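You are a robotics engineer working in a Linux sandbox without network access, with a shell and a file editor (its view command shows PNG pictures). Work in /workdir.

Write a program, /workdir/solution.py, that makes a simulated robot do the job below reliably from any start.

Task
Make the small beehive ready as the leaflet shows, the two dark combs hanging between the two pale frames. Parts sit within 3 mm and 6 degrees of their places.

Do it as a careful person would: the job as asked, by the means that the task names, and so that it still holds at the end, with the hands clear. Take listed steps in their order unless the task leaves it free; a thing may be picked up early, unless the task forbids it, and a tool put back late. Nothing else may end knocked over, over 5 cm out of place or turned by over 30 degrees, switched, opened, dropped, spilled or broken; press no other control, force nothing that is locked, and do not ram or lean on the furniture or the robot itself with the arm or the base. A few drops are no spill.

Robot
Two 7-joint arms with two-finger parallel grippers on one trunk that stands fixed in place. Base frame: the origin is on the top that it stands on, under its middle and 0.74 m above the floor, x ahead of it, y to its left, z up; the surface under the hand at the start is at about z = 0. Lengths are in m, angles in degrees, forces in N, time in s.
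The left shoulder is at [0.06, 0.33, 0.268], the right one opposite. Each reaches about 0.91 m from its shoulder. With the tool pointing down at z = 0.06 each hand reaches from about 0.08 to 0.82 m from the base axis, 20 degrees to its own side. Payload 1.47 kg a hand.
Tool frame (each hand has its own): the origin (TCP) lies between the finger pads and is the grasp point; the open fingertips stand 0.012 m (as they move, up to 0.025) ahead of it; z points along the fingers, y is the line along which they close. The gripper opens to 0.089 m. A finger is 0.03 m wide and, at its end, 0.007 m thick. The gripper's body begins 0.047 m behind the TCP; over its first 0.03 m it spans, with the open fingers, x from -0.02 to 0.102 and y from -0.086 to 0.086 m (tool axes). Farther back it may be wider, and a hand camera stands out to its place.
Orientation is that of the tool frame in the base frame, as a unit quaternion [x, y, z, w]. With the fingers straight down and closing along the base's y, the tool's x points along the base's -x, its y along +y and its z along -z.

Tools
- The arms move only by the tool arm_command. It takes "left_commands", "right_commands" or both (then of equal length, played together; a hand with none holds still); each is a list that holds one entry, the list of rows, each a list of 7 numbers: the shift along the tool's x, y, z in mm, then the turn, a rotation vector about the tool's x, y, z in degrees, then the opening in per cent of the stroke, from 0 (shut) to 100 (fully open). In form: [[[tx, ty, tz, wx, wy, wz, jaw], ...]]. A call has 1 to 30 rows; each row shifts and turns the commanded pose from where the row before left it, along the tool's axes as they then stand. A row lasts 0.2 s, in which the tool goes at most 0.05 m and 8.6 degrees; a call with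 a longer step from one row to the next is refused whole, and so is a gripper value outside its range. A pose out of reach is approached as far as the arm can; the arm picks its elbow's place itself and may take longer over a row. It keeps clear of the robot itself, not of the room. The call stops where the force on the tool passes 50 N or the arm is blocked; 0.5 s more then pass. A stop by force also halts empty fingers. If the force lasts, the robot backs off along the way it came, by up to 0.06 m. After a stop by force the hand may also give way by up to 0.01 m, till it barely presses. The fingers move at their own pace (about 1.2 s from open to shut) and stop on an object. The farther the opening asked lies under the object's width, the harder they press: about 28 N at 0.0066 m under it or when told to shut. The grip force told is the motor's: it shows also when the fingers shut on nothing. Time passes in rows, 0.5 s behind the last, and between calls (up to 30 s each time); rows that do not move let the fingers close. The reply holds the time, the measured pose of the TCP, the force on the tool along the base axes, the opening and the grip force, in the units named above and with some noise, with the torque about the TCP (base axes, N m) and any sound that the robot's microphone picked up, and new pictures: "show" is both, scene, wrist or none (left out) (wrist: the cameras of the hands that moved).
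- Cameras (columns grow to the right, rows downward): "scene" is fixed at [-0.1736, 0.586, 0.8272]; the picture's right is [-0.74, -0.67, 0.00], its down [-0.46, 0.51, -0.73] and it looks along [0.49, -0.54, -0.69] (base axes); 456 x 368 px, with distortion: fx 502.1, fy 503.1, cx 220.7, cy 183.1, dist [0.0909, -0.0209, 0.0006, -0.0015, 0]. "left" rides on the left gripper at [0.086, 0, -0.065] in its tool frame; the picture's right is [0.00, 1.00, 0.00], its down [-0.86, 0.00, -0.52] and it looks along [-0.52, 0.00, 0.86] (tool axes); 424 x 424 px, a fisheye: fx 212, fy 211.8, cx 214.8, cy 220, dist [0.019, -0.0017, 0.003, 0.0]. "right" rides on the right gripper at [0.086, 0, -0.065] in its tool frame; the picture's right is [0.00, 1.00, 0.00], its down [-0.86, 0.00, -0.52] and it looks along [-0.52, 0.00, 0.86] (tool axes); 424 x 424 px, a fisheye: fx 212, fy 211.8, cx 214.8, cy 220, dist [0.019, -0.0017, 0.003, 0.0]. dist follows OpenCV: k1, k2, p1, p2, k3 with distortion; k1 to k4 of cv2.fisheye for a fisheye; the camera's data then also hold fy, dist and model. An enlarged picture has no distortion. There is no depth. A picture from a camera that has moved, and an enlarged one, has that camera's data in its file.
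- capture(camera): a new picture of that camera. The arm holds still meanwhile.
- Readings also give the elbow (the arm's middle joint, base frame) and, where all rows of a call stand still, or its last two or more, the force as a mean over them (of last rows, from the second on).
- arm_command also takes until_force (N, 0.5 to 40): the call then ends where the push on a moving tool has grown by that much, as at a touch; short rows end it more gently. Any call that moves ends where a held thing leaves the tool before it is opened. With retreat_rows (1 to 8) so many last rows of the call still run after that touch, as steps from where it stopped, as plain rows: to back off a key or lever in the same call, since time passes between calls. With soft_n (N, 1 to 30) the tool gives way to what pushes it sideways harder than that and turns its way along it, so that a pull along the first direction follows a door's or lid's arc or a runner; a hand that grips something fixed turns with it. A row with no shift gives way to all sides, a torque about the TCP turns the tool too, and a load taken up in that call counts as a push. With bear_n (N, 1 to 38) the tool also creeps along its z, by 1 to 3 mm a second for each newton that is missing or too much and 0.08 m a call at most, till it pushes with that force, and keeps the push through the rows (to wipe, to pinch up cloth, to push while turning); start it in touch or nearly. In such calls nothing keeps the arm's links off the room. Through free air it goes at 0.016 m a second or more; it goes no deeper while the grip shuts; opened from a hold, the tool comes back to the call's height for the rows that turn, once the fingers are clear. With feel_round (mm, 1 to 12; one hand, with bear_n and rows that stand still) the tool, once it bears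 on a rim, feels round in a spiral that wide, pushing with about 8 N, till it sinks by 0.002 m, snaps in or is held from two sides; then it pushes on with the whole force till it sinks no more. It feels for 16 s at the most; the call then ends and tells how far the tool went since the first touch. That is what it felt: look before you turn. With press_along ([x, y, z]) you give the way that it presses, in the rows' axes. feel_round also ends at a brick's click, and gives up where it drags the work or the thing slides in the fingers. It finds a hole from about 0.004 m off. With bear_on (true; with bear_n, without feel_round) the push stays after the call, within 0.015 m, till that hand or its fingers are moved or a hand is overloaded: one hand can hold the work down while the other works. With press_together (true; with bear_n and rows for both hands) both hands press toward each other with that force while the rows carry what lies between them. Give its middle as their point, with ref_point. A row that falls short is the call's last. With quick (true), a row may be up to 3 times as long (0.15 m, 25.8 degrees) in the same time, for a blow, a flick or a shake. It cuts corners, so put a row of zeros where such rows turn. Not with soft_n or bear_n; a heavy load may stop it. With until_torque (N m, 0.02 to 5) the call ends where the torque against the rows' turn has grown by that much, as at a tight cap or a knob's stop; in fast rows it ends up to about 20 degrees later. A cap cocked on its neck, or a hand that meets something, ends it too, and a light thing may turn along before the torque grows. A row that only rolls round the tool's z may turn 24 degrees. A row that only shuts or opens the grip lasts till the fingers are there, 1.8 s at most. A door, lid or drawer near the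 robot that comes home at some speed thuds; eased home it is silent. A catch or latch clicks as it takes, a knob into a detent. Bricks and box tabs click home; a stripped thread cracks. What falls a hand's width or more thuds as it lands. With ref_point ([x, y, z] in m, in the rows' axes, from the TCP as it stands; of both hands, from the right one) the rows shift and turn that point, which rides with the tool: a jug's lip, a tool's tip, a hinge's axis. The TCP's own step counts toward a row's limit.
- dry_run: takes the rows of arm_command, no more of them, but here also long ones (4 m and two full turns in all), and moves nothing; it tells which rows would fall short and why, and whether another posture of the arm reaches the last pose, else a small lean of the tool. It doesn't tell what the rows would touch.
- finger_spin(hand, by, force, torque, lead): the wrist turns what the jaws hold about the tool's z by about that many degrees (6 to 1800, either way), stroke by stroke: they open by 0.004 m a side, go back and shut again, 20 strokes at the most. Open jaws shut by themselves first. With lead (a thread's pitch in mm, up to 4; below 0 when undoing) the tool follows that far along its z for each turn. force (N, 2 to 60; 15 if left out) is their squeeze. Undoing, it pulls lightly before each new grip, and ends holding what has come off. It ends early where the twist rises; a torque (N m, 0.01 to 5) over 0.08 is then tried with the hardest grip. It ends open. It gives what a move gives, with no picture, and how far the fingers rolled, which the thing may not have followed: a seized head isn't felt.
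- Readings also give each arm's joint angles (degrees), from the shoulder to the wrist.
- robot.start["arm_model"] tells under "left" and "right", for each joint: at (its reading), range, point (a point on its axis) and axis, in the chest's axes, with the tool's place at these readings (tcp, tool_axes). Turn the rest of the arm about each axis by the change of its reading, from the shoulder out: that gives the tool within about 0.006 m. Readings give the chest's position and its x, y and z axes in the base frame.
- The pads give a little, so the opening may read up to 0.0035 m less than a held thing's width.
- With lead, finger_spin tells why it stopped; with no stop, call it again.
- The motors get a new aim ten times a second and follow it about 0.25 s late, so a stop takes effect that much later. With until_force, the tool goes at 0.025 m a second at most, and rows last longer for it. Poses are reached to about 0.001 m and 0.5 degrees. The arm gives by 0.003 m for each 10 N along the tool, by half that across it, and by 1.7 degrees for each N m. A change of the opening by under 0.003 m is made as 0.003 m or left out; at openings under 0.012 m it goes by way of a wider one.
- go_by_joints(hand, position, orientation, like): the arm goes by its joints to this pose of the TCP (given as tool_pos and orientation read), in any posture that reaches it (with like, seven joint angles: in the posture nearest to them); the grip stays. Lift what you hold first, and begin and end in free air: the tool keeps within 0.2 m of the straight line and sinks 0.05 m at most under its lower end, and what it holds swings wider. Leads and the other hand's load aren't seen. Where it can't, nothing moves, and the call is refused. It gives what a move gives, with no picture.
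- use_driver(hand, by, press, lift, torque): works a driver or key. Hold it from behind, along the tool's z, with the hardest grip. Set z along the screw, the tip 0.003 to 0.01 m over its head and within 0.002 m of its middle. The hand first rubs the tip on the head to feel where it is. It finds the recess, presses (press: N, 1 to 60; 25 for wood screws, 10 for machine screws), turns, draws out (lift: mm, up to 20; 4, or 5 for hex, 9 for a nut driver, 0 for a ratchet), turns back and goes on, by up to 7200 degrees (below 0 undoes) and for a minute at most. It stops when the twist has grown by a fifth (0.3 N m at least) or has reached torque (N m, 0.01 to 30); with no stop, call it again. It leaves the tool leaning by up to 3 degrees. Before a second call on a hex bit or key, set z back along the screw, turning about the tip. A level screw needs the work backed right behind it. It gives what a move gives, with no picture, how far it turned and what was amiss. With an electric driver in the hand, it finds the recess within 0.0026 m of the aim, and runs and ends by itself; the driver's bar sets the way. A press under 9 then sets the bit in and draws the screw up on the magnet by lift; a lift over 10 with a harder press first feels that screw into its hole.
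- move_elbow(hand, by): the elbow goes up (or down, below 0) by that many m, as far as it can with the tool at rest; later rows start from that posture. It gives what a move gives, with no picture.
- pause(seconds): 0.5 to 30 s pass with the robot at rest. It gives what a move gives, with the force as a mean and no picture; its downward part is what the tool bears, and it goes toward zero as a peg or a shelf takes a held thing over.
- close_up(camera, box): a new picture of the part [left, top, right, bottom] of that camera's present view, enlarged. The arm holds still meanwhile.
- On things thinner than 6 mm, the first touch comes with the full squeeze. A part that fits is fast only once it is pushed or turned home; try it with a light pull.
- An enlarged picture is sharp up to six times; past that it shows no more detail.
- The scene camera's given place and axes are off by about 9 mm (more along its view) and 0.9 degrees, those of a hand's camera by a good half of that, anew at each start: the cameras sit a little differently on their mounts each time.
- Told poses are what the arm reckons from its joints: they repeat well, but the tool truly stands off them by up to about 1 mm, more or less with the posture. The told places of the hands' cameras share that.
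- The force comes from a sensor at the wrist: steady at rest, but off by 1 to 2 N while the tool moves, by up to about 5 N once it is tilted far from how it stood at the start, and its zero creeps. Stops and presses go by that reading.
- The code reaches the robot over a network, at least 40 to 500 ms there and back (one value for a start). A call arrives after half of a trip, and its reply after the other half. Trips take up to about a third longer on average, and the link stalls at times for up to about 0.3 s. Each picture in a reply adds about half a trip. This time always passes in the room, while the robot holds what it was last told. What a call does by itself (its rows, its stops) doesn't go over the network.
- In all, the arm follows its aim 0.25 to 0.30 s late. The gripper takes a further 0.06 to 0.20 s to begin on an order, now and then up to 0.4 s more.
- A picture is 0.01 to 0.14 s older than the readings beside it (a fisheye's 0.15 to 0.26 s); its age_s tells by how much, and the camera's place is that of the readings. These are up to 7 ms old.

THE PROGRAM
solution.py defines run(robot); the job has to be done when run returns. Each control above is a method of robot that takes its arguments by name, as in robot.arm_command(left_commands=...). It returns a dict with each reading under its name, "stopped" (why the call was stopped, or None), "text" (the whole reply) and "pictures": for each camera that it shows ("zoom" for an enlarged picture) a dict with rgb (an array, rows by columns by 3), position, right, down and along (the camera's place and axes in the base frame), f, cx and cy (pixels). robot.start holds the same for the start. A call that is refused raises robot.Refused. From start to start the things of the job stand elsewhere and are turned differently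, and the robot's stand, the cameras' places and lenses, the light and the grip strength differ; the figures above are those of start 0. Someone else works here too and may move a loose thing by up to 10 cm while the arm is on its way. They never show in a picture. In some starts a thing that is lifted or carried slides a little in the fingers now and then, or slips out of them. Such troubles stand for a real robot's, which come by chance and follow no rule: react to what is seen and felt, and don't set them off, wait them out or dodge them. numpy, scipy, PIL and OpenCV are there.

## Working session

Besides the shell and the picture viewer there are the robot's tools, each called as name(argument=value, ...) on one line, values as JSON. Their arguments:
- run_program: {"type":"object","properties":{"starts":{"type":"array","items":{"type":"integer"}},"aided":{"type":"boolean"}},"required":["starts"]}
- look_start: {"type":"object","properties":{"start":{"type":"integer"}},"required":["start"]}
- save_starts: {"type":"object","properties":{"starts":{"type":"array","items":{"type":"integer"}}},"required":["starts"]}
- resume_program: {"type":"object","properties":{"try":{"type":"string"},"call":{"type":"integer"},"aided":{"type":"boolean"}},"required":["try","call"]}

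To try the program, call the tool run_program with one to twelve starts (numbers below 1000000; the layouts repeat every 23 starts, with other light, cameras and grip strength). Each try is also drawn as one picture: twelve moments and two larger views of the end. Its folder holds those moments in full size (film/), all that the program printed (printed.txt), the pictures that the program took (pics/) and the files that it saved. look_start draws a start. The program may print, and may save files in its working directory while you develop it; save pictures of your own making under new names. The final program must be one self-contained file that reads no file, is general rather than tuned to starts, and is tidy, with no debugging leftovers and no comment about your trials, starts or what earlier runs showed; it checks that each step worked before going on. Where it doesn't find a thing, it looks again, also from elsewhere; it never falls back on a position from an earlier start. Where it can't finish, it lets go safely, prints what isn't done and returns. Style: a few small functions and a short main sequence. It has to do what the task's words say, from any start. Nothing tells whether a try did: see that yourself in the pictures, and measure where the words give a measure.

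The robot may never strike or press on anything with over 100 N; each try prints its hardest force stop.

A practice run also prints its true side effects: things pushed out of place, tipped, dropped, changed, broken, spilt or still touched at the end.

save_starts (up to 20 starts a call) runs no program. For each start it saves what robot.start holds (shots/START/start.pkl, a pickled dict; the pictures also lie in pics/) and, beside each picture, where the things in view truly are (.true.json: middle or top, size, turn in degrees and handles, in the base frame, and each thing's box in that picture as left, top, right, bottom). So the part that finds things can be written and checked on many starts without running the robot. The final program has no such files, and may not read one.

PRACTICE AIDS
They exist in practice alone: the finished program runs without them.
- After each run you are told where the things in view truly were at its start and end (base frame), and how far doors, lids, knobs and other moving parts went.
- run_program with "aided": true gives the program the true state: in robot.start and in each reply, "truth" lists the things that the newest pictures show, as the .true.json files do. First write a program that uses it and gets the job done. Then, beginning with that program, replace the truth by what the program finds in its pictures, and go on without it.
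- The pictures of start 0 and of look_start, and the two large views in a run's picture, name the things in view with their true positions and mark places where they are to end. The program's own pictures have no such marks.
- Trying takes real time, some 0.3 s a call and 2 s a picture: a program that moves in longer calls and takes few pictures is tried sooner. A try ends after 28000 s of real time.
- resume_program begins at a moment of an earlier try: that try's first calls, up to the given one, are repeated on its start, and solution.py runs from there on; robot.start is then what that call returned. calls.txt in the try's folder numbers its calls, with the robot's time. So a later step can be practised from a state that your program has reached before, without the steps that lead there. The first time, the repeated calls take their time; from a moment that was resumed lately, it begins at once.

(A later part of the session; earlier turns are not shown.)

```bash
cd /workdir; cat src/f_job.py
```

```text
# ---------------------------------------------------------------- the job

REST = 150, 800
LOOKOUTS = np.array([(150, 620), (330, 580), (380, 320), (400, 50), (160, 80)])
NUDGES = sorted([(0, 0, -0.5), (0, 0, 0.5), (0, -3.5, 0), (0, 3.5, 0),
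                 *[(x, y, 0) for x, y in product(range(-2, 3), repeat=2) if x * x + y * y < 5]],
                key=lambda nudge: norm(np.multiply(nudge, (1, 1, 2.2))))
ATTEMPTS = 8
SEEN = 0.4      # a thing is there if this share of its edges is met
LIKELY, SURE = 3.1, 3.8     # scores of a hunt


class Part(Thing):
    """A thing with its place on a base. From the height entry down to it the way is narrow,
    and within slack of it nothing else can hold the part up."""

    def __init__(self, name, shape, base, place, entry, slack):
        super().__init__(name, shape)
        self.base, self.entry, self.slack, self.tried, self.origin = base, entry, slack, [], None
        self.askew = shape is SLIDE
        self.fall = 7 * (shape in (COMB, FOUNDATION))     # fingers on a frame may have no room lower down
        self.places = [shift(*place) @ turn("z", yaw) for yaw in range(0, 360, max(30, shape.period))]

    @property
    def goals(self):
        return [shift(z=self.fall) @ self.base.T @ place for place in self.places]

    def seated(self, tolerance):
        return self.known and self.base.known and any(
            self.shape.distance(apply(inv(self.base.T @ place), self.points)).max() < tolerance
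            for place in self.places)


class Bench:
    """The two arms and all that stands on the table."""

    def __init__(self, robot):
        self.arms = Arm(robot, "left", 1), Arm(robot, "right", -1)
        self.detours = cycle([(0, 0), (40, 50), (20, -50)])
        self.hive = hive = Thing("hive", HIVE)
        self.holder, self.leaflet = Thing("frame holder", HOLDER), Thing("leaflet", LEAFLET)
        self.cage_stand = Thing("cage stand", CAGE_STAND)
        self.excluder = Part("queen excluder", EXCLUDER, hive, (48, 0, 12.5), 89, 10)
        self.trough = Part("feeder trough", TROUGH, hive, (81.5, 0, 12.5), 98, 10)
        self.floats = [Part("float", FLOAT, self.trough, (0, 25 * s, 3), 68, 10) for s in SIDES]
        self.frames = [Part("comb" if shape is COMB else "pale frame", shape, hive, (x, 0, 22.5), 12, 3.2)
                       for shape, x in zip((FOUNDATION, COMB, COMB, FOUNDATION), FRAME_PLACES)]
        self.slide = Part("entrance slide", SLIDE, hive, (-40, -68.6, 11.5), 38, 10)
        self.crown = Part("crown board", CROWN, hive, (0, 0, 112.3), 8, 2.2)
        self.bung = Part("feed bung", BUNG, self.crown, (81.6, 0, 0.3), 6.5, 2.8)
        self.cage = Part("queen cage", CAGE, self.crown, (-31.2, 0, -33), 40, 10)
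        self.roof = Part("roof", ROOF, hive, (0, 0, 106), 15, 4.5)
        self.parts = [self.excluder, self.trough, *self.floats, *self.frames, self.slide,
                      self.crown, self.bung, self.cage, self.roof]
        self.things = [Thing("stand", STAND, np.eye(4)), hive, self.holder, self.leaflet, self.cage_stand, *self.parts]
        self.excluder.local, self.excluder.carrier = shift(-67.5, 0, 12), self.holder
        for frame, x in zip(self.frames, HOLDER_PLACES):
            frame.local, frame.carrier = shift(x, 0, 18), self.holder

    def others(self, *left_out):
        return [thing for thing in self.things if thing.known and thing not in left_out]

    def partner(self, arm):
        return self.arms[arm is self.arms[0]]

    def travel(self, arm, *poses):
        for angles in route(arm, poses, [*self.others(arm.load), *self.partner(arm).hand]):
            arm.jump(angles)

    def look_out(self, arm, x, y):
        goal = shift(x, y * arm.side, 400) @ down(180)
        if norm(between(arm.T, goal)) > 5:
            self.travel(arm, goal)

    def park(self, arm):
        self.look_out(arm, *REST)

    def survey(self):
        """Views of the whole table, from other places than the time before."""
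        views, detour = [], next(self.detours)
        for arm in self.arms:
            self.park(self.partner(arm))
            for place in LOOKOUTS + detour:
                self.look_out(arm, *place)
                views.append(arm.look())
            arm.camera.table = table_colour(views[-len(LOOKOUTS):])
            self.park(arm)
        return views

    def circle(self, arm, points):
        """Close views of these points from three sides, from as near as the arm can come."""
        self.park(self.partner(arm))
        middle, views = points.mean(0)[:2], []
        bearing = np.degrees(np.arctan2(*(middle - arm.chain.shoulder[:2])[::-1]))
        for yaw, height in ((80, 280), (180, 240), (280, 280)):
            for place in np.linspace(middle, (380, 250 * arm.side), 6)[:4]:
                goal = shift(*place, height) @ down(bearing + yaw) @ shift(x=15)
                if strain(arm.chain, [goal], arm.gap, self.others()) < np.inf:
                    with suppress(Trouble):
                        self.travel(arm, goal)
                        views.append(arm.look(points))
                        break
        return views

    def by_distance(self, place):
        return sorted(self.arms, key=lambda arm: norm(place - arm.chain.shoulder))

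    def find_all(self):
        for arm in self.arms:
            arm.move(shift(z=max(0, 400 - arm.T[2, 3])) @ arm.T, 40)
        for _ in range(3):
            views = self.survey()
            if find(self.hive, views, self.others(self.hive)) > SEEN - 0.1:
                break
        else:
            raise Trouble("the hive is not to be seen")
        find(self.leaflet, views, self.others(), range(-116, -63, 4))
        for arm in self.by_distance(self.hive.middle)[::-1]:
            close, wide = self.circle(arm, self.hive.points), [view for view in views if view.camera is arm.camera]
            for passes in range(1, 5):
                if calibrate(arm.camera, self.hive, close, wide) > SEEN + 0.2 and passes > 1:
                    break
        self.locate(views)
        if not all(part.known for part in self.parts):
            self.locate(self.survey())

    def confirm(self, thing, views):
        """Forget the place of a thing that is not there any more."""
        if thing.known and not self.follow(thing, nearest(views, thing.middle), (4, 4, 1, 0, 0, 4))[0] > SEEN:
            thing.lose()

    def seek(self, thing, views):
        if not thing.known and not find(thing, views, self.others()) > SEEN:
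            if thing.known and thing.last_seen is None:     # a poor match is still a place to look at
                thing.lose()
            thing.local = None

    def seek_frames(self, views):
        """Find the holder by the frames that it still has, and tell the combs by their colour."""
        frames = [frame for frame in self.frames if frame.carrier is self.holder]
        if not frames:
            return
        places = [frame.local[0, 3] for frame in frames]
        stocked = Thing("stocked holder", stocked_holder(places, self.excluder.carrier is self.holder), self.holder.T)
        self.holder.T = None
        self.confirm(stocked, views)
        self.seek(stocked, views)
        if not stocked.known:
            return
        self.holder.T = shift(z=-stocked.T[2, 3]) @ stocked.T

        def darkness(x):
            bar = apply(stocked.T, [[(x, y, 106) for y in range(-40, 41, 10)]])
            return sum((sample(view.likeness("comb") - view.likeness("pale"), at) * view.inside(at)).sum()
                       for view in views for at in [view.project(bar)])

        for frame, x in zip(sorted(frames, key=lambda frame: frame.shape is COMB), sorted(places, key=darkness)):
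            frame.local = shift(x, 0, 18)

    def locate(self, views):
        """Make sure of each loose thing, and search for those that are not where they were."""
        loose = [thing for thing in (self.roof, self.crown, self.trough, self.slide, self.cage, *self.floats,
                                     self.bung, self.cage_stand) if thing.carrier is None]
        before = self.hive.T
        for thing in (self.hive, *loose):
            self.confirm(thing, views)
        self.seek(self.hive, views)
        if not self.hive.known:     # a part may cover it
            self.hive.T = before
        self.seek_frames(views)
        for thing in loose:
            self.seek(thing, views)

    def whereabouts(self, part, views):
        """The places where a part may be, those near to where it was last seen first."""
        places, last = [part.middle] if part.known else [], part.last_seen
        if last is None:
            return places
        _, T = hunt(part.shape, nearest(views, last, 5), self.others(part), last * (1, 1, 0.3), 230)
        places += [apply(T, part.shape.middle), np.minimum(last, (np.inf, np.inf, 90))]
        return sorted(places, key=lambda place: norm((place - last)[:2]) > 200)

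    def found_in_place(self, part, centre, views):
        """A find, if the part has dropped into its place near this centre, where little of it shows."""
        ghost = Thing(part.name, part.shape, part.base.T @ part.places[0])
        near = norm((ghost.middle - centre)[:2]) < 40
        share = self.follow(ghost, views, (1, 1, 1, 0.3, 0.3, 1))[0] if near else 0
        return [(6.2 * share, ghost.T)] if share > 0.58 else []

    def track_down(self, part, places):
        """Look closely at these places, till a part is found lying there in any way."""
        part.local, part.carrier, part.askew, best = None, None, True, LIKELY
        for place in places:
            corners, views = place + (part.shape.radius + 20) * np.array(list(product(SIDES, repeat=3))), []
            for arm in self.by_distance(place):
                if len(views) < 2:
                    views += self.circle(arm, corners)
            if not views:
                continue
            finds = []
            if part.base.known:
                self.watch_base(part, views)
                finds = self.found_in_place(part, place, views)
            finds.append(hunt(part.shape, views, self.others(part), place, part.shape.radius + 40))
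            for score, T in finds:
                if score > best:
                    best, part.T = score, T
            if best > SURE:
                break

    def measure(self, thing, views, spread, axes=None, effort=100):
        hands = [part for arm in self.arms if arm.camera is not views[-1].camera for part in arm.hand]
        return fit(thing, views, spread, [*self.others(), *hands], axes, effort)

    def follow(self, thing, views, spread, axes=None, margin=0.06, sags=(0,)):
        """Correct a known pose. A far one, sought round the pose lowered by each of sags, counts only
        if it fits better by the margin. Gives the share of edges met, and how far the thing has moved."""
        start, points, shares = thing.T, thing.points, []
        best = SEEN - 0.1, SEEN - 0.1, start
        tries = (0, np.minimum(spread, 0.6), 25, 0), *[(sag, spread, 100, margin) for sag in sags]
        for sag, width, effort, handicap in tries:
            thing.T = shift(z=-sag) @ start
            self.measure(thing, views, width, axes, effort)
            shares.append(self.measure(thing, views, spread, axes, 0))
            if shares[-1] - handicap > best[0]:
                best = shares[-1] - handicap, shares[-1], thing.T
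        _, share, thing.T = best
        return np.nan if np.isnan(shares[1]) else share, norm(thing.points - points, axis=1).max()

    def take(self, arm, part, grasp):
        """Come over the part, look twice on the way to it, and grip it."""
        height, tilt = (3, 3) if part.askew else (0.5, 0.3) if part.carrier is self.holder else (2, 0.3)
        spread = 4, 4, height, tilt, tilt, 4
        part.tried.append((arm, grasp))
        arm.grip(grasp.gap)
        if part.carrier in self.arms:
            self.travel(arm, part.T @ grasp.T, part.T @ grasp.T @ shift(z=-80))
        else:
            self.travel(arm, *approach(part.shape, part.T, grasp))
        if part is self.excluder:
            arm.move(arm.T @ shift(y=60))     # edge-on it shows too little
        views = [arm.look(part.points)]
        if self.measure(part, views, spread) < SEEN:
            raise Trouble("it is not where it was")
        arm.move(part.T @ grasp.T @ shift(z=-40))
        views.append(arm.look(part.points))
        share, moved = self.follow(part, views[1:], spread)
        if share < SEEN:
            raise Trouble("it is not where it was")
        if moved < 3:
            self.follow(part, views, spread)
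        goal = part.T @ grasp.T
        arm.align(goal @ shift(z=-24))
        if not arm.slide((goal - arm.T)[:3, 3].round(), 3, until_force=4) and between(arm.T, goal)[2] > 2.5:
            raise Trouble("the fingers met something")
        arm.grip(0)
        if not grasp.width - 4.5 < arm.gap < grasp.gap - 2.5:
            raise Trouble("the grip missed")
        if part.carrier in (None, self.holder):
            part.origin = part.T
        part.rest_on(arm)
        arm.load, arm.grasp = part, grasp
        part.local = twist(between(np.eye(4), part.local @ grasp.T) * (1, 0, 1, 0, 1, 0)) @ inv(grasp.T)

    def pick(self, arm, part, grasp):
        self.park(self.partner(arm))
        self.take(arm, part, grasp)
        self.lift(arm)

    def lift(self, arm):
        height = (lifted(arm.T, inv(arm.load.local), arm.load.shape) - arm.T)[2, 3]
        if not (arm.slide((0, 0, 24), 4) and arm.slide((0, 0, height - 24), 12)):
            raise Trouble("it did not come up")

    def let_go(self, arm):
        arm.load = None
        arm.grip(arm.grasp.gap)
        arm.move(arm.T @ shift(z=-24), 6)
        arm.move(backed(arm.T, arm.gap))

    def set_down(self, arm, T):
        """Lower the load until it rests, at about this pose, and let go."""
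        part = arm.load
        tool = T @ inv(part.local)
        self.travel(arm, tool, backed(tool, arm.grasp.gap), lifted(tool, inv(part.local), part.shape))
        if arm.slide((0, 0, (tool - arm.T)[2, 3] + 20), 5, until_force=4):
            arm.slide((0, 0, -28), 1, until_force=2.5)
        part.rest_on(None)
        self.let_go(arm)

    def slippage(self, arm, views, margin):
        """Measure the load in the fingers. Gives how far it has moved there."""
        part = arm.load
        y = arm.T[:3, 1]
        x = np.cross(y, (0, 0, 1)) / norm(y[:2])
        axes = pose(apply(arm.T, (0, 0, 15)), np.c_[x, y, np.cross(x, y)])
        spread = 1.6, 0.6, 4.5, 0.4, 4, 5 if part.shape is FLOAT else 0.4
        return self.follow(part, views, spread, axes, margin, sags=(0, 14))[1]

    def watch_hive(self, view):
        if self.follow(self.hive, [view], (4, 4, 0.5, 0, 0, 2))[0] < SEEN - 0.05:
            raise Trouble("the hive is not where it was")

    def watch_base(self, part, views):
        self.follow(part.base, views, (2, 2, 0.5, 0, 0, 0.7), margin=0.1)

    def sight(self, arm, place):
        """Look at the load and at its place, and correct the base's pose."""
        part = arm.load
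        view = arm.look(np.r_[part.points, apply(part.base.T @ place, part.shape.points)])
        self.watch_base(part, [view])
        return view

    def put(self, arm):
        """Bring the load over its place, see how it sits in the fingers, and ease it home."""
        part = arm.load
        place = min(part.places, key=lambda place: station(
            arm.chain, part.shape, shift(z=part.fall) @ part.base.T @ place, arm.grasp, self.others(part)))
        lead = 0, 0, 78 * (part in self.frames)
        off_wall, lean = (-7, 4) if part is self.slide else (0, 0)

        def above(z, x=0, y=0, yaw=0, tilt=0):
            return part.base.T @ shift(x, y, z) @ place @ turn("z", yaw) @ turn("x", tilt) @ inv(part.local)

        def height():
            return (apply(part.T, lead) - apply(part.base.T @ place, lead))[2]

        def lower(z, step, force):
            return height() < z + 0.5 or arm.slide((0, 0, z - height()), step, until_force=force)

        def straighten():
            return not lean or arm.move(part.T @ turn("x", 1 - lean) @ inv(part.local))

        self.travel(arm, above(part.fall), backed(above(part.fall), arm.grasp.gap),
                    shift(10, 10, 12) @ lifted(above(0, y=off_wall), inv(part.local), part.shape))
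        wide = arm.look(np.r_[part.points, self.hive.points])
        self.watch_hive(wide)
        arm.slide((-10, -10, -12))
        self.slippage(arm, [wide.carried(arm.hand[0]), self.sight(arm, place)], 0.04)
        arm.align(above(height(), y=off_wall), apply(part.local, lead))
        if not lower(part.entry + 8, 5, 5):
            raise Slid("it met something")
        stop = next((z for z in range(part.fall, 0, -1)
                     if room(hand_at(above(z - 1), arm.grasp.gap)[0], self.others(part)) < 0.5), -10)
        for tries, (x, y, yaw) in enumerate(NUDGES):
            if self.slippage(arm, [self.sight(arm, place)], 0.13) > 4:
                raise Slid("it slid in the fingers")
            arm.align(above(part.entry + 4, x, y, yaw, lean), apply(part.local, lead))
            if (lower(max(4, stop, part.entry - 14), 1.5, 3) and straighten()
                    and lower(max(4, stop), 5, 5) and lower(stop, 1, 3)):
                break
            if part.shape.period == ROUND and height() > part.slack and tries > 10:
                arm.feel()      # a last resort, as it may drag the hive
            if height() < part.slack:
                break
            arm.slide((0, 0, max(2, part.entry + 4 - height())), 5)
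        else:
            raise Trouble("it would not go in")
        part.carrier, part.local = part.base, place
        self.let_go(arm)

    def check(self, arm, part):
        """See that a part sits in its place."""
        if part is not self.roof:
            self.watch_hive(arm.look(self.hive.points))
        middle, points = part.middle, part.points
        share, _ = self.follow(part, [arm.look(points)], (3, 3, 3, 2, 2, 2), margin=0.25)
        if share < SEEN - 0.05 or norm(part.middle - middle) > 2.5 or (part.points - points)[:, 2].max() > 5:
            raise Trouble("it does not sit right")

    def hand_over(self, part, giver, held, taker, grasp, T):
        """Take a part as it lies, and pass it to the other hand at T."""
        if giver.load is None:
            self.pick(giver, part, held)
        self.slippage(giver, [giver.look(part.points)], 0.13)
        self.travel(giver, T @ inv(part.local) @ shift(z=-80), T @ inv(part.local))
        part.askew = True
        self.take(taker, part, grasp)
        self.let_go(giver)
        self.park(giver)

    def relay(self, part, holds):
        """Lay a part where either hand can take it. Tells whether there is a way to."""
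        shape, things = part.shape, self.others(part)
        spots = (T for T in free_spots(shape, part.T, things) if all(
            any(station(arm.chain, shape, T, hold, things) < np.inf for hold in holds) for arm in self.arms))
        _, arm, hold, spot = choose(self.arms, shape, part.T, holds, list(islice(spots, 8)), things, part.tried)
        if arm:
            self.pick(arm, part, hold)
            self.set_down(arm, spot)
        return bool(arm)

    def push(self, part):
        """Push a part out of a tight spot with the shut fingers."""
        _, arm, T, way = choose_push(self.arms, part, self.others(part))
        if arm is None:
            raise Trouble("no arm can reach it")
        self.park(self.partner(arm))
        arm.grip(0)
        self.travel(arm, pose(way) @ T, T, backed(T, 0))
        arm.align(T @ shift(z=-24))
        arm.move(shift(z=-6) @ T, 2, until_force=3)
        arm.slide((0, 0, 1))
        start = arm.T
        arm.slide(way, 5, until_force=9)
        part.T = pose((arm.T - start)[:3, 3] * 0.9) @ part.T
        arm.slide(way * -0.06 + (0, 0, 3))
        arm.move(backed(arm.T, 0), 10)
        arm.grip(89)

    def fetch(self, part):
        """Get the part into a hand that can put it in its place."""
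        for _ in range(4):
            if not (part.known and part.base.known):
                raise Trouble("it is not to be seen")
            shape, things = part.shape, self.others(part)
            _, arm, grasp, _ = choose(self.arms, shape, part.T, GRASPS[shape], part.goals, things, part.tried)
            if arm:
                return self.pick(arm, part, grasp)
            edges = SIDE_EDGES * (shape is SLIDE)
            holds = edges + pinches(part, things, len(part.tried))
            givers = offers(self.arms, shape, [part.T], holds, things, part.tried)
            takers = offers(self.arms, shape, part.goals, GRASPS[shape], things, part.tried)
            helpers = [(grasp.cost, arm, grasp) for grasp, arm in product(edges, self.arms)]
            plans = handovers(givers, sorted(helpers, key=lambda offer: offer[0]), takers, things)
            for plan in plans:
                self.hand_over(part, *plan)
            if plans:
                return
            _, arm, hold, _ = choose(self.arms, shape, part.T, holds, part.goals, things, part.tried)
            if arm:
                return self.pick(arm, part, hold)
            if not (givers and self.relay(part, holds)):
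                self.push(part)
            self.track_down(part, [part.middle])
        raise Trouble("no arm can take it")

    def draw_back(self):
        """Raise the hands over everything, each with its load if it still has one."""
        for arm in sorted(self.arms, key=lambda arm: arm.load is not None):
            part, arm.load = arm.load, None
            if part and arm.gap > max(2, arm.grasp.width - 4.5):
                arm.load = part
                self.lift(arm)
            elif part or arm.T[2, 3] < 350:
                if part and part.carrier is arm:
                    part.lose()
                arm.grip(max(arm.opening, arm.gap + 6))
                arm.move(backed(arm.T, arm.gap), 10)

    def put_aside(self, arm):
        """Set the load down where it came from, or else on the bare table."""
        shape, origin, things = arm.load.shape, arm.load.origin, self.others(arm.load)
        self.park(self.partner(arm))
        for T in (origin, *free_spots(shape, origin, things), *free_spots(shape, arm.load.T, things)):
            if station(arm.chain, shape, T, arm.grasp, things) < np.inf:
                return self.set_down(arm, T)
        raise Trouble("there is no room to set it down")

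    def recover(self, part, trouble, attempt):
        """Get ready for a new attempt."""
        self.draw_back()
        for arm in self.arms:
            if arm.load and (isinstance(trouble, Refusal) or arm.grasp not in GRASPS[arm.load.shape]):
                self.put_aside(arm)
        if isinstance(trouble, Refusal) and part.known:
            return
        if part.carrier not in self.arms:
            if part.known:
                part.last_seen = part.middle
            views = self.survey()
            self.locate(views)
            self.track_down(part, self.whereabouts(part, views))
        elif attempt % 2 == 0 or not isinstance(trouble, Slid):
            self.locate(self.survey())

    def install(self, part):
        last = None
        for attempt in range(ATTEMPTS):
            try:
                if last:
                    self.recover(part, last, attempt)
                if part.carrier is None and part.seated(2 + 0.3 * attempt):
                    return part.rest_on(part.base)
                if part.carrier not in self.arms:
                    self.fetch(part)
                arm = part.carrier
                self.put(arm)
                return self.check(arm, part)
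            except Trouble as trouble:
                print(f"{part.name}: {trouble}")
                last = trouble
        raise last

    def finish(self):
        """Let go of everything and take the hands away."""
        with suppress(Trouble):
            self.draw_back()
        for arm in sorted(self.arms, key=lambda arm: arm.load is None):
            with suppress(Trouble):
                if arm.load:
                    self.put_aside(arm)
                self.park(arm)


def run(robot):
    bench = Bench(robot)
    waiting = list(bench.parts)
    try:
        bench.find_all()
        while waiting:
            bench.install(waiting[0])
            waiting.pop(0)
    except Trouble as trouble:
        print(f"Stopped: {trouble}. Not done:", ", ".join(part.name for part in waiting))
    finally:
        bench.finish()
```

View /workdir/runs/038_start237/film.png

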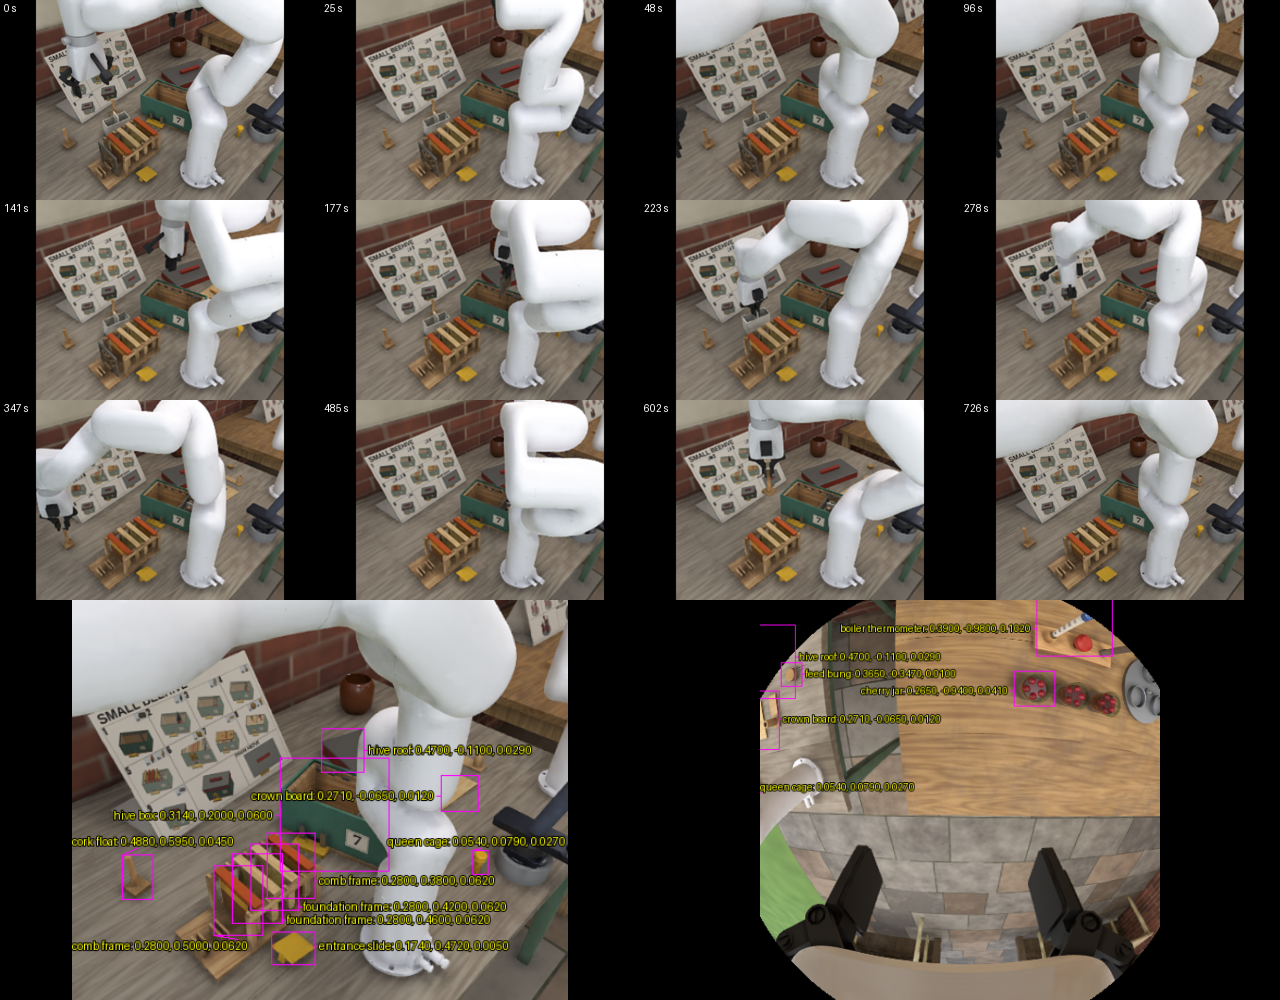

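```bash
cd /workdir; ls runs/038_start237 | head; cut -c1-200 runs/038_start237/calls.txt | sed -n 100,230p; cat dev/seq.py dev/cam.py
```

```text
calls.txt
film
film.png
pics
printed.txt
solution.py
100 210.2 s close_up
101 212.3 s arm_command
102 213.8 s pause
103 214.2 s close_up
104 216.8 s arm_command
105 219.5 s arm_command
106 221.3 s arm_command
107 223.5 s arm_command
108 226.8 s arm_command
109 230.3 s go_by_joints
110 231.7 s pause
111 232.1 s close_up
112 233.8 s arm_command
113 235.2 s pause
114 235.6 s close_up
115 237.8 s arm_command
116 239.0 s arm_command
117 240.2 s arm_command
118 242.7 s arm_command
119 244.1 s pause
120 244.5 s close_up
121 246.6 s arm_command
122 247.7 s arm_command
123 248.9 s arm_command
124 250.0 s arm_command
125 253.4 s arm_command
126 257.7 s arm_command
127 260.0 s arm_command
128 261.5 s arm_command
129 263.2 s arm_command
130 264.8 s arm_command
131 266.2 s pause
132 266.6 s close_up
133 268.7 s pause
134 269.2 s close_up
135 272.1 s arm_command
136 274.3 s go_by_joints
137 275.8 s pause
138 276.2 s close_up
139 278.2 s arm_command
140 279.7 s pause
141 280.1 s close_up
142 282.7 s arm_command
143 285.2 s arm_command
144 286.8 s arm_command
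145 288.9 s arm_command
146 292.1 s arm_command
147 295.1 s go_by_joints
148 296.7 s pause
149 297.1 s close_up
150 299.1 s arm_command
151 300.6 s pause
152 301.1 s close_up
153 303.3 s arm_command
154 304.5 s arm_command
155 305.6 s arm_command
156 306.7 s arm_command
157 310.2 s arm_command
158 311.6 s pause
159 312.0 s close_up
160 314.1 s arm_command
161 317.7 s arm_command
162 320.6 s arm_command
163 322.9 s arm_command
164 324.5 s arm_command
165 326.4 s arm_command
166 328.1 s arm_command
167 329.5 s pause
168 330.0 s close_up
169 332.1 s pause
170 332.5 s close_up
171 335.1 s arm_command
172 338.4 s go_by_joints
173 339.9 s pause
174 340.4 s close_up
175 342.3 s arm_command
176 343.7 s pause
177 344.1 s close_up
178 347.3 s arm_command
179 348.5 s arm_command
180 351.2 s arm_command
181 353.0 s arm_command
182 355.1 s arm_command
183 358.2 s arm_command
184 360.9 s go_by_joints
185 362.3 s pause
186 362.7 s close_up
187 364.4 s arm_command
188 365.8 s pause
189 366.2 s close_up
190 368.3 s arm_command
191 369.4 s arm_command
192 372.7 s arm_command
193 374.8 s arm_command
194 376.2 s arm_command
195 377.4 s go_by_joints
196 378.9 s pause
197 379.3 s close_up
198 381.1 s arm_command
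199 382.5 s pause
200 382.9 s close_up
201 385.0 s arm_command
202 386.1 s arm_command
203 387.3 s arm_command
204 390.5 s arm_command
205 392.8 s arm_command
206 394.1 s arm_command
207 396.5 s go_by_joints
208 399.5 s go_by_joints
209 401.1 s pause
210 401.6 s capture
211 404.2 s go_by_joints
212 405.6 s pause
213 406.0 s capture
214 409.0 s go_by_joints
215 410.4 s pause
216 410.8 s capture
217 412.9 s go_by_joints
218 414.2 s pause
219 414.7 s capture
220 417.5 s go_by_joints
221 419.0 s pause
222 419.4 s capture
223 422.2 s go_by_joints
224 424.7 s go_by_joints
225 426.5 s go_by_joints
226 427.9 s pause
227 428.3 s capture
228 430.1 s go_by_joints
229 431.5 s pause
230 431.9 s capture
import glob,sys,numpy as np,cv2
from PIL import Image
d='/workdir/runs/%s_start%s'%tuple(sys.argv[1:3]); a,b,st=map(int,sys.argv[3:6]); S=int(sys.argv[6]) if len(sys.argv)>6 else 200
calls={int(l.split()[0]):l.split()[1] for l in open(d+'/calls.txt') if l[0].isdigit()}
fs=sorted(glob.glob(d+'/pics/*.png'),key=lambda f:int(f.split('/')[-1].split('_')[0]))
ims=[]
for i,f in list(enumerate(fs))[a:b:st]:
    im=cv2.resize(np.array(Image.open(f).convert('RGB')),(S,S),interpolation=cv2.INTER_AREA); n=int(f.split('/')[-1].split('_')[0])
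    cv2.putText(im,'%d #%d %s'%(i,n,calls.get(n,'')),(2,12),0,0.42,(255,255,0),1); ims.append(im)
C=1600//S; W=np.zeros((S*((len(ims)+C-1)//C),1600,3),np.uint8)
for n,i in enumerate(ims): W[n//C*S:n//C*S+S,n%C*S:n%C*S+S]=i
Image.fromarray(W).save('/workdir/pics/a.png')
import glob,sys,json,numpy as np
d='/workdir/runs/%s_start%s'%tuple(sys.argv[1:3]); a,b=map(int,sys.argv[3:5])
fs=sorted(glob.glob(d+'/pics/*.json'),key=lambda f:int(f.split('/')[-1].split('_')[0]))
for i,f in list(enumerate(fs))[a:b]:
    j=json.load(open(f)); print(i,f.split('/')[-1],np.round(np.multiply(j['position'],1000),1),np.round(j['along'],3),np.round(j['right'],3))
```

```bash
cd /workdir/dev; python3 cam.py 038 237 25 62; python3 seq.py 038 237 31 47 1 400
```

```text
25 120_zoom.json [294.8  89.  256.9] [-0.145  0.498 -0.855] [-0.962 -0.272  0.005]
26 124_zoom.json [496.5 398.4 244.1] [-0.506  0.1   -0.856] [-0.191 -0.982 -0.001]
27 128_zoom.json [497.5 401.  201. ] [-0.513  0.09  -0.854] [-0.182 -0.983  0.006]
28 137_zoom.json [331.8 197.4 328.3] [-0.501 -0.143 -0.854] [ 0.267 -0.964  0.005]
29 140_zoom.json [322.  187.1 316.1] [-0.501 -0.143 -0.854] [ 0.267 -0.964  0.005]
30 147_zoom.json [322.2 187.1 278.8] [-0.505 -0.143 -0.851] [ 0.276 -0.961 -0.002]
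31 161_zoom.json [322. 188. 258.] [-0.5   -0.146 -0.854] [ 0.275 -0.961  0.003]
32 163_zoom.json [322. 188. 258.] [-0.5   -0.146 -0.854] [ 0.275 -0.961  0.003]
33 167_zoom.json [550.  438.3 243.2] [-0.294 -0.429 -0.854] [ 0.828 -0.561 -0.003]
34 171_zoom.json [550.2 439.5 198.3] [-0.289 -0.437 -0.852] [ 0.832 -0.554  0.002]
35 180_zoom.json [265.5 115.1 325.4] [-0.142  0.495 -0.857] [-0.962 -0.272  0.003]
36 183_zoom.json [255.9 105.1 313.5] [-0.142  0.495 -0.857] [-0.962 -0.271  0.003]
37 191_zoom.json [256.7 103.7 249.9] [-0.147  0.504 -0.851] [-0.96 -0.28 -0.  ]
38 201_zoom.json [257.  105.  259.2] [-0.147  0.494 -0.857] [-0.96  -0.281  0.003]
39 203_zoom.json [257.  105.  259.2] [-0.147  0.494 -0.857] [-0.96  -0.281  0.003]
40 207_zoom.json [556.5 548.4 243.3] [-0.44   0.276 -0.855] [-0.529 -0.849 -0.001]
41 210_zoom.json [555.6 548.  198.9] [-0.433  0.283 -0.856] [-0.557 -0.831  0.007]
42 220_zoom.json [280.   66.7 325.9] [-0.146  0.493 -0.858] [-0.962 -0.273  0.007]
43 224_zoom.json [270.4  56.5 313.3] [-0.146  0.493 -0.858] [-0.962 -0.274  0.007]
44 232_zoom.json [279.4  66.6 325.5] [-0.142  0.496 -0.856] [-0.962 -0.273  0.001]
45 235_zoom.json [269.2  57.1 313.6] [-0.142  0.496 -0.856] [-0.962 -0.273  0.001]
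46 246_left.json [276.8 669.4 463.6] [-0.518 -0.002 -0.856] [ 0.001 -1.     0.001]
47 249_left.json [455.6 631.4 463.8] [-0.518 -0.001 -0.856] [ 0.    -1.     0.001]
48 253_left.json [506.1 371.2 463.3] [-0.518 -0.001 -0.855] [ 0.    -1.     0.001]
49 256_left.json [526.4 101.2 463.6] [-0.518 -0.001 -0.856] [ 0.    -1.     0.001]
50 259_left.json [287.  130.3 464.1] [-0.518 -0.001 -0.856] [ 0. -1.  0.]
51 264_right.json [ 275.8 -669.8  465.1] [-0.518  0.    -0.855] [-0.002 -1.     0.001]
52 268_right.json [ 455.8 -630.1  464.9] [-0.518  0.001 -0.855] [-0.002 -1.     0.   ]
53 271_right.json [ 505.8 -369.7  464.9] [-0.518  0.    -0.855] [-0.002 -1.     0.001]
54 274_right.json [526.  -99.9 465.2] [-0.518  0.    -0.855] [-0.002 -1.     0.001]
55 277_right.json [ 285.5 -129.8  464.6] [-0.518 -0.    -0.855] [-0.002 -1.     0.001]
56 284_zoom.json [278.7  69.5 328.1] [-0.141  0.468 -0.872] [-0.958 -0.287  0.001]
57 287_zoom.json [269.1  60.4 315.9] [-0.141  0.468 -0.872] [-0.958 -0.287  0.001]
58 295_zoom.json [278.   72.1 329.5] [-0.134  0.447 -0.884] [-0.958 -0.286  0.   ]
59 299_zoom.json [267.8  62.7 317.2] [-0.134  0.447 -0.884] [-0.958 -0.286  0.001]
60 308_left.json [256.5 570.5 463.7] [-0.517 -0.003 -0.856] [ 0.002 -1.     0.002]
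61 311_left.json [436.3 530.5 463.4] [-0.517 -0.003 -0.856] [ 0.002 -1.     0.002]
```

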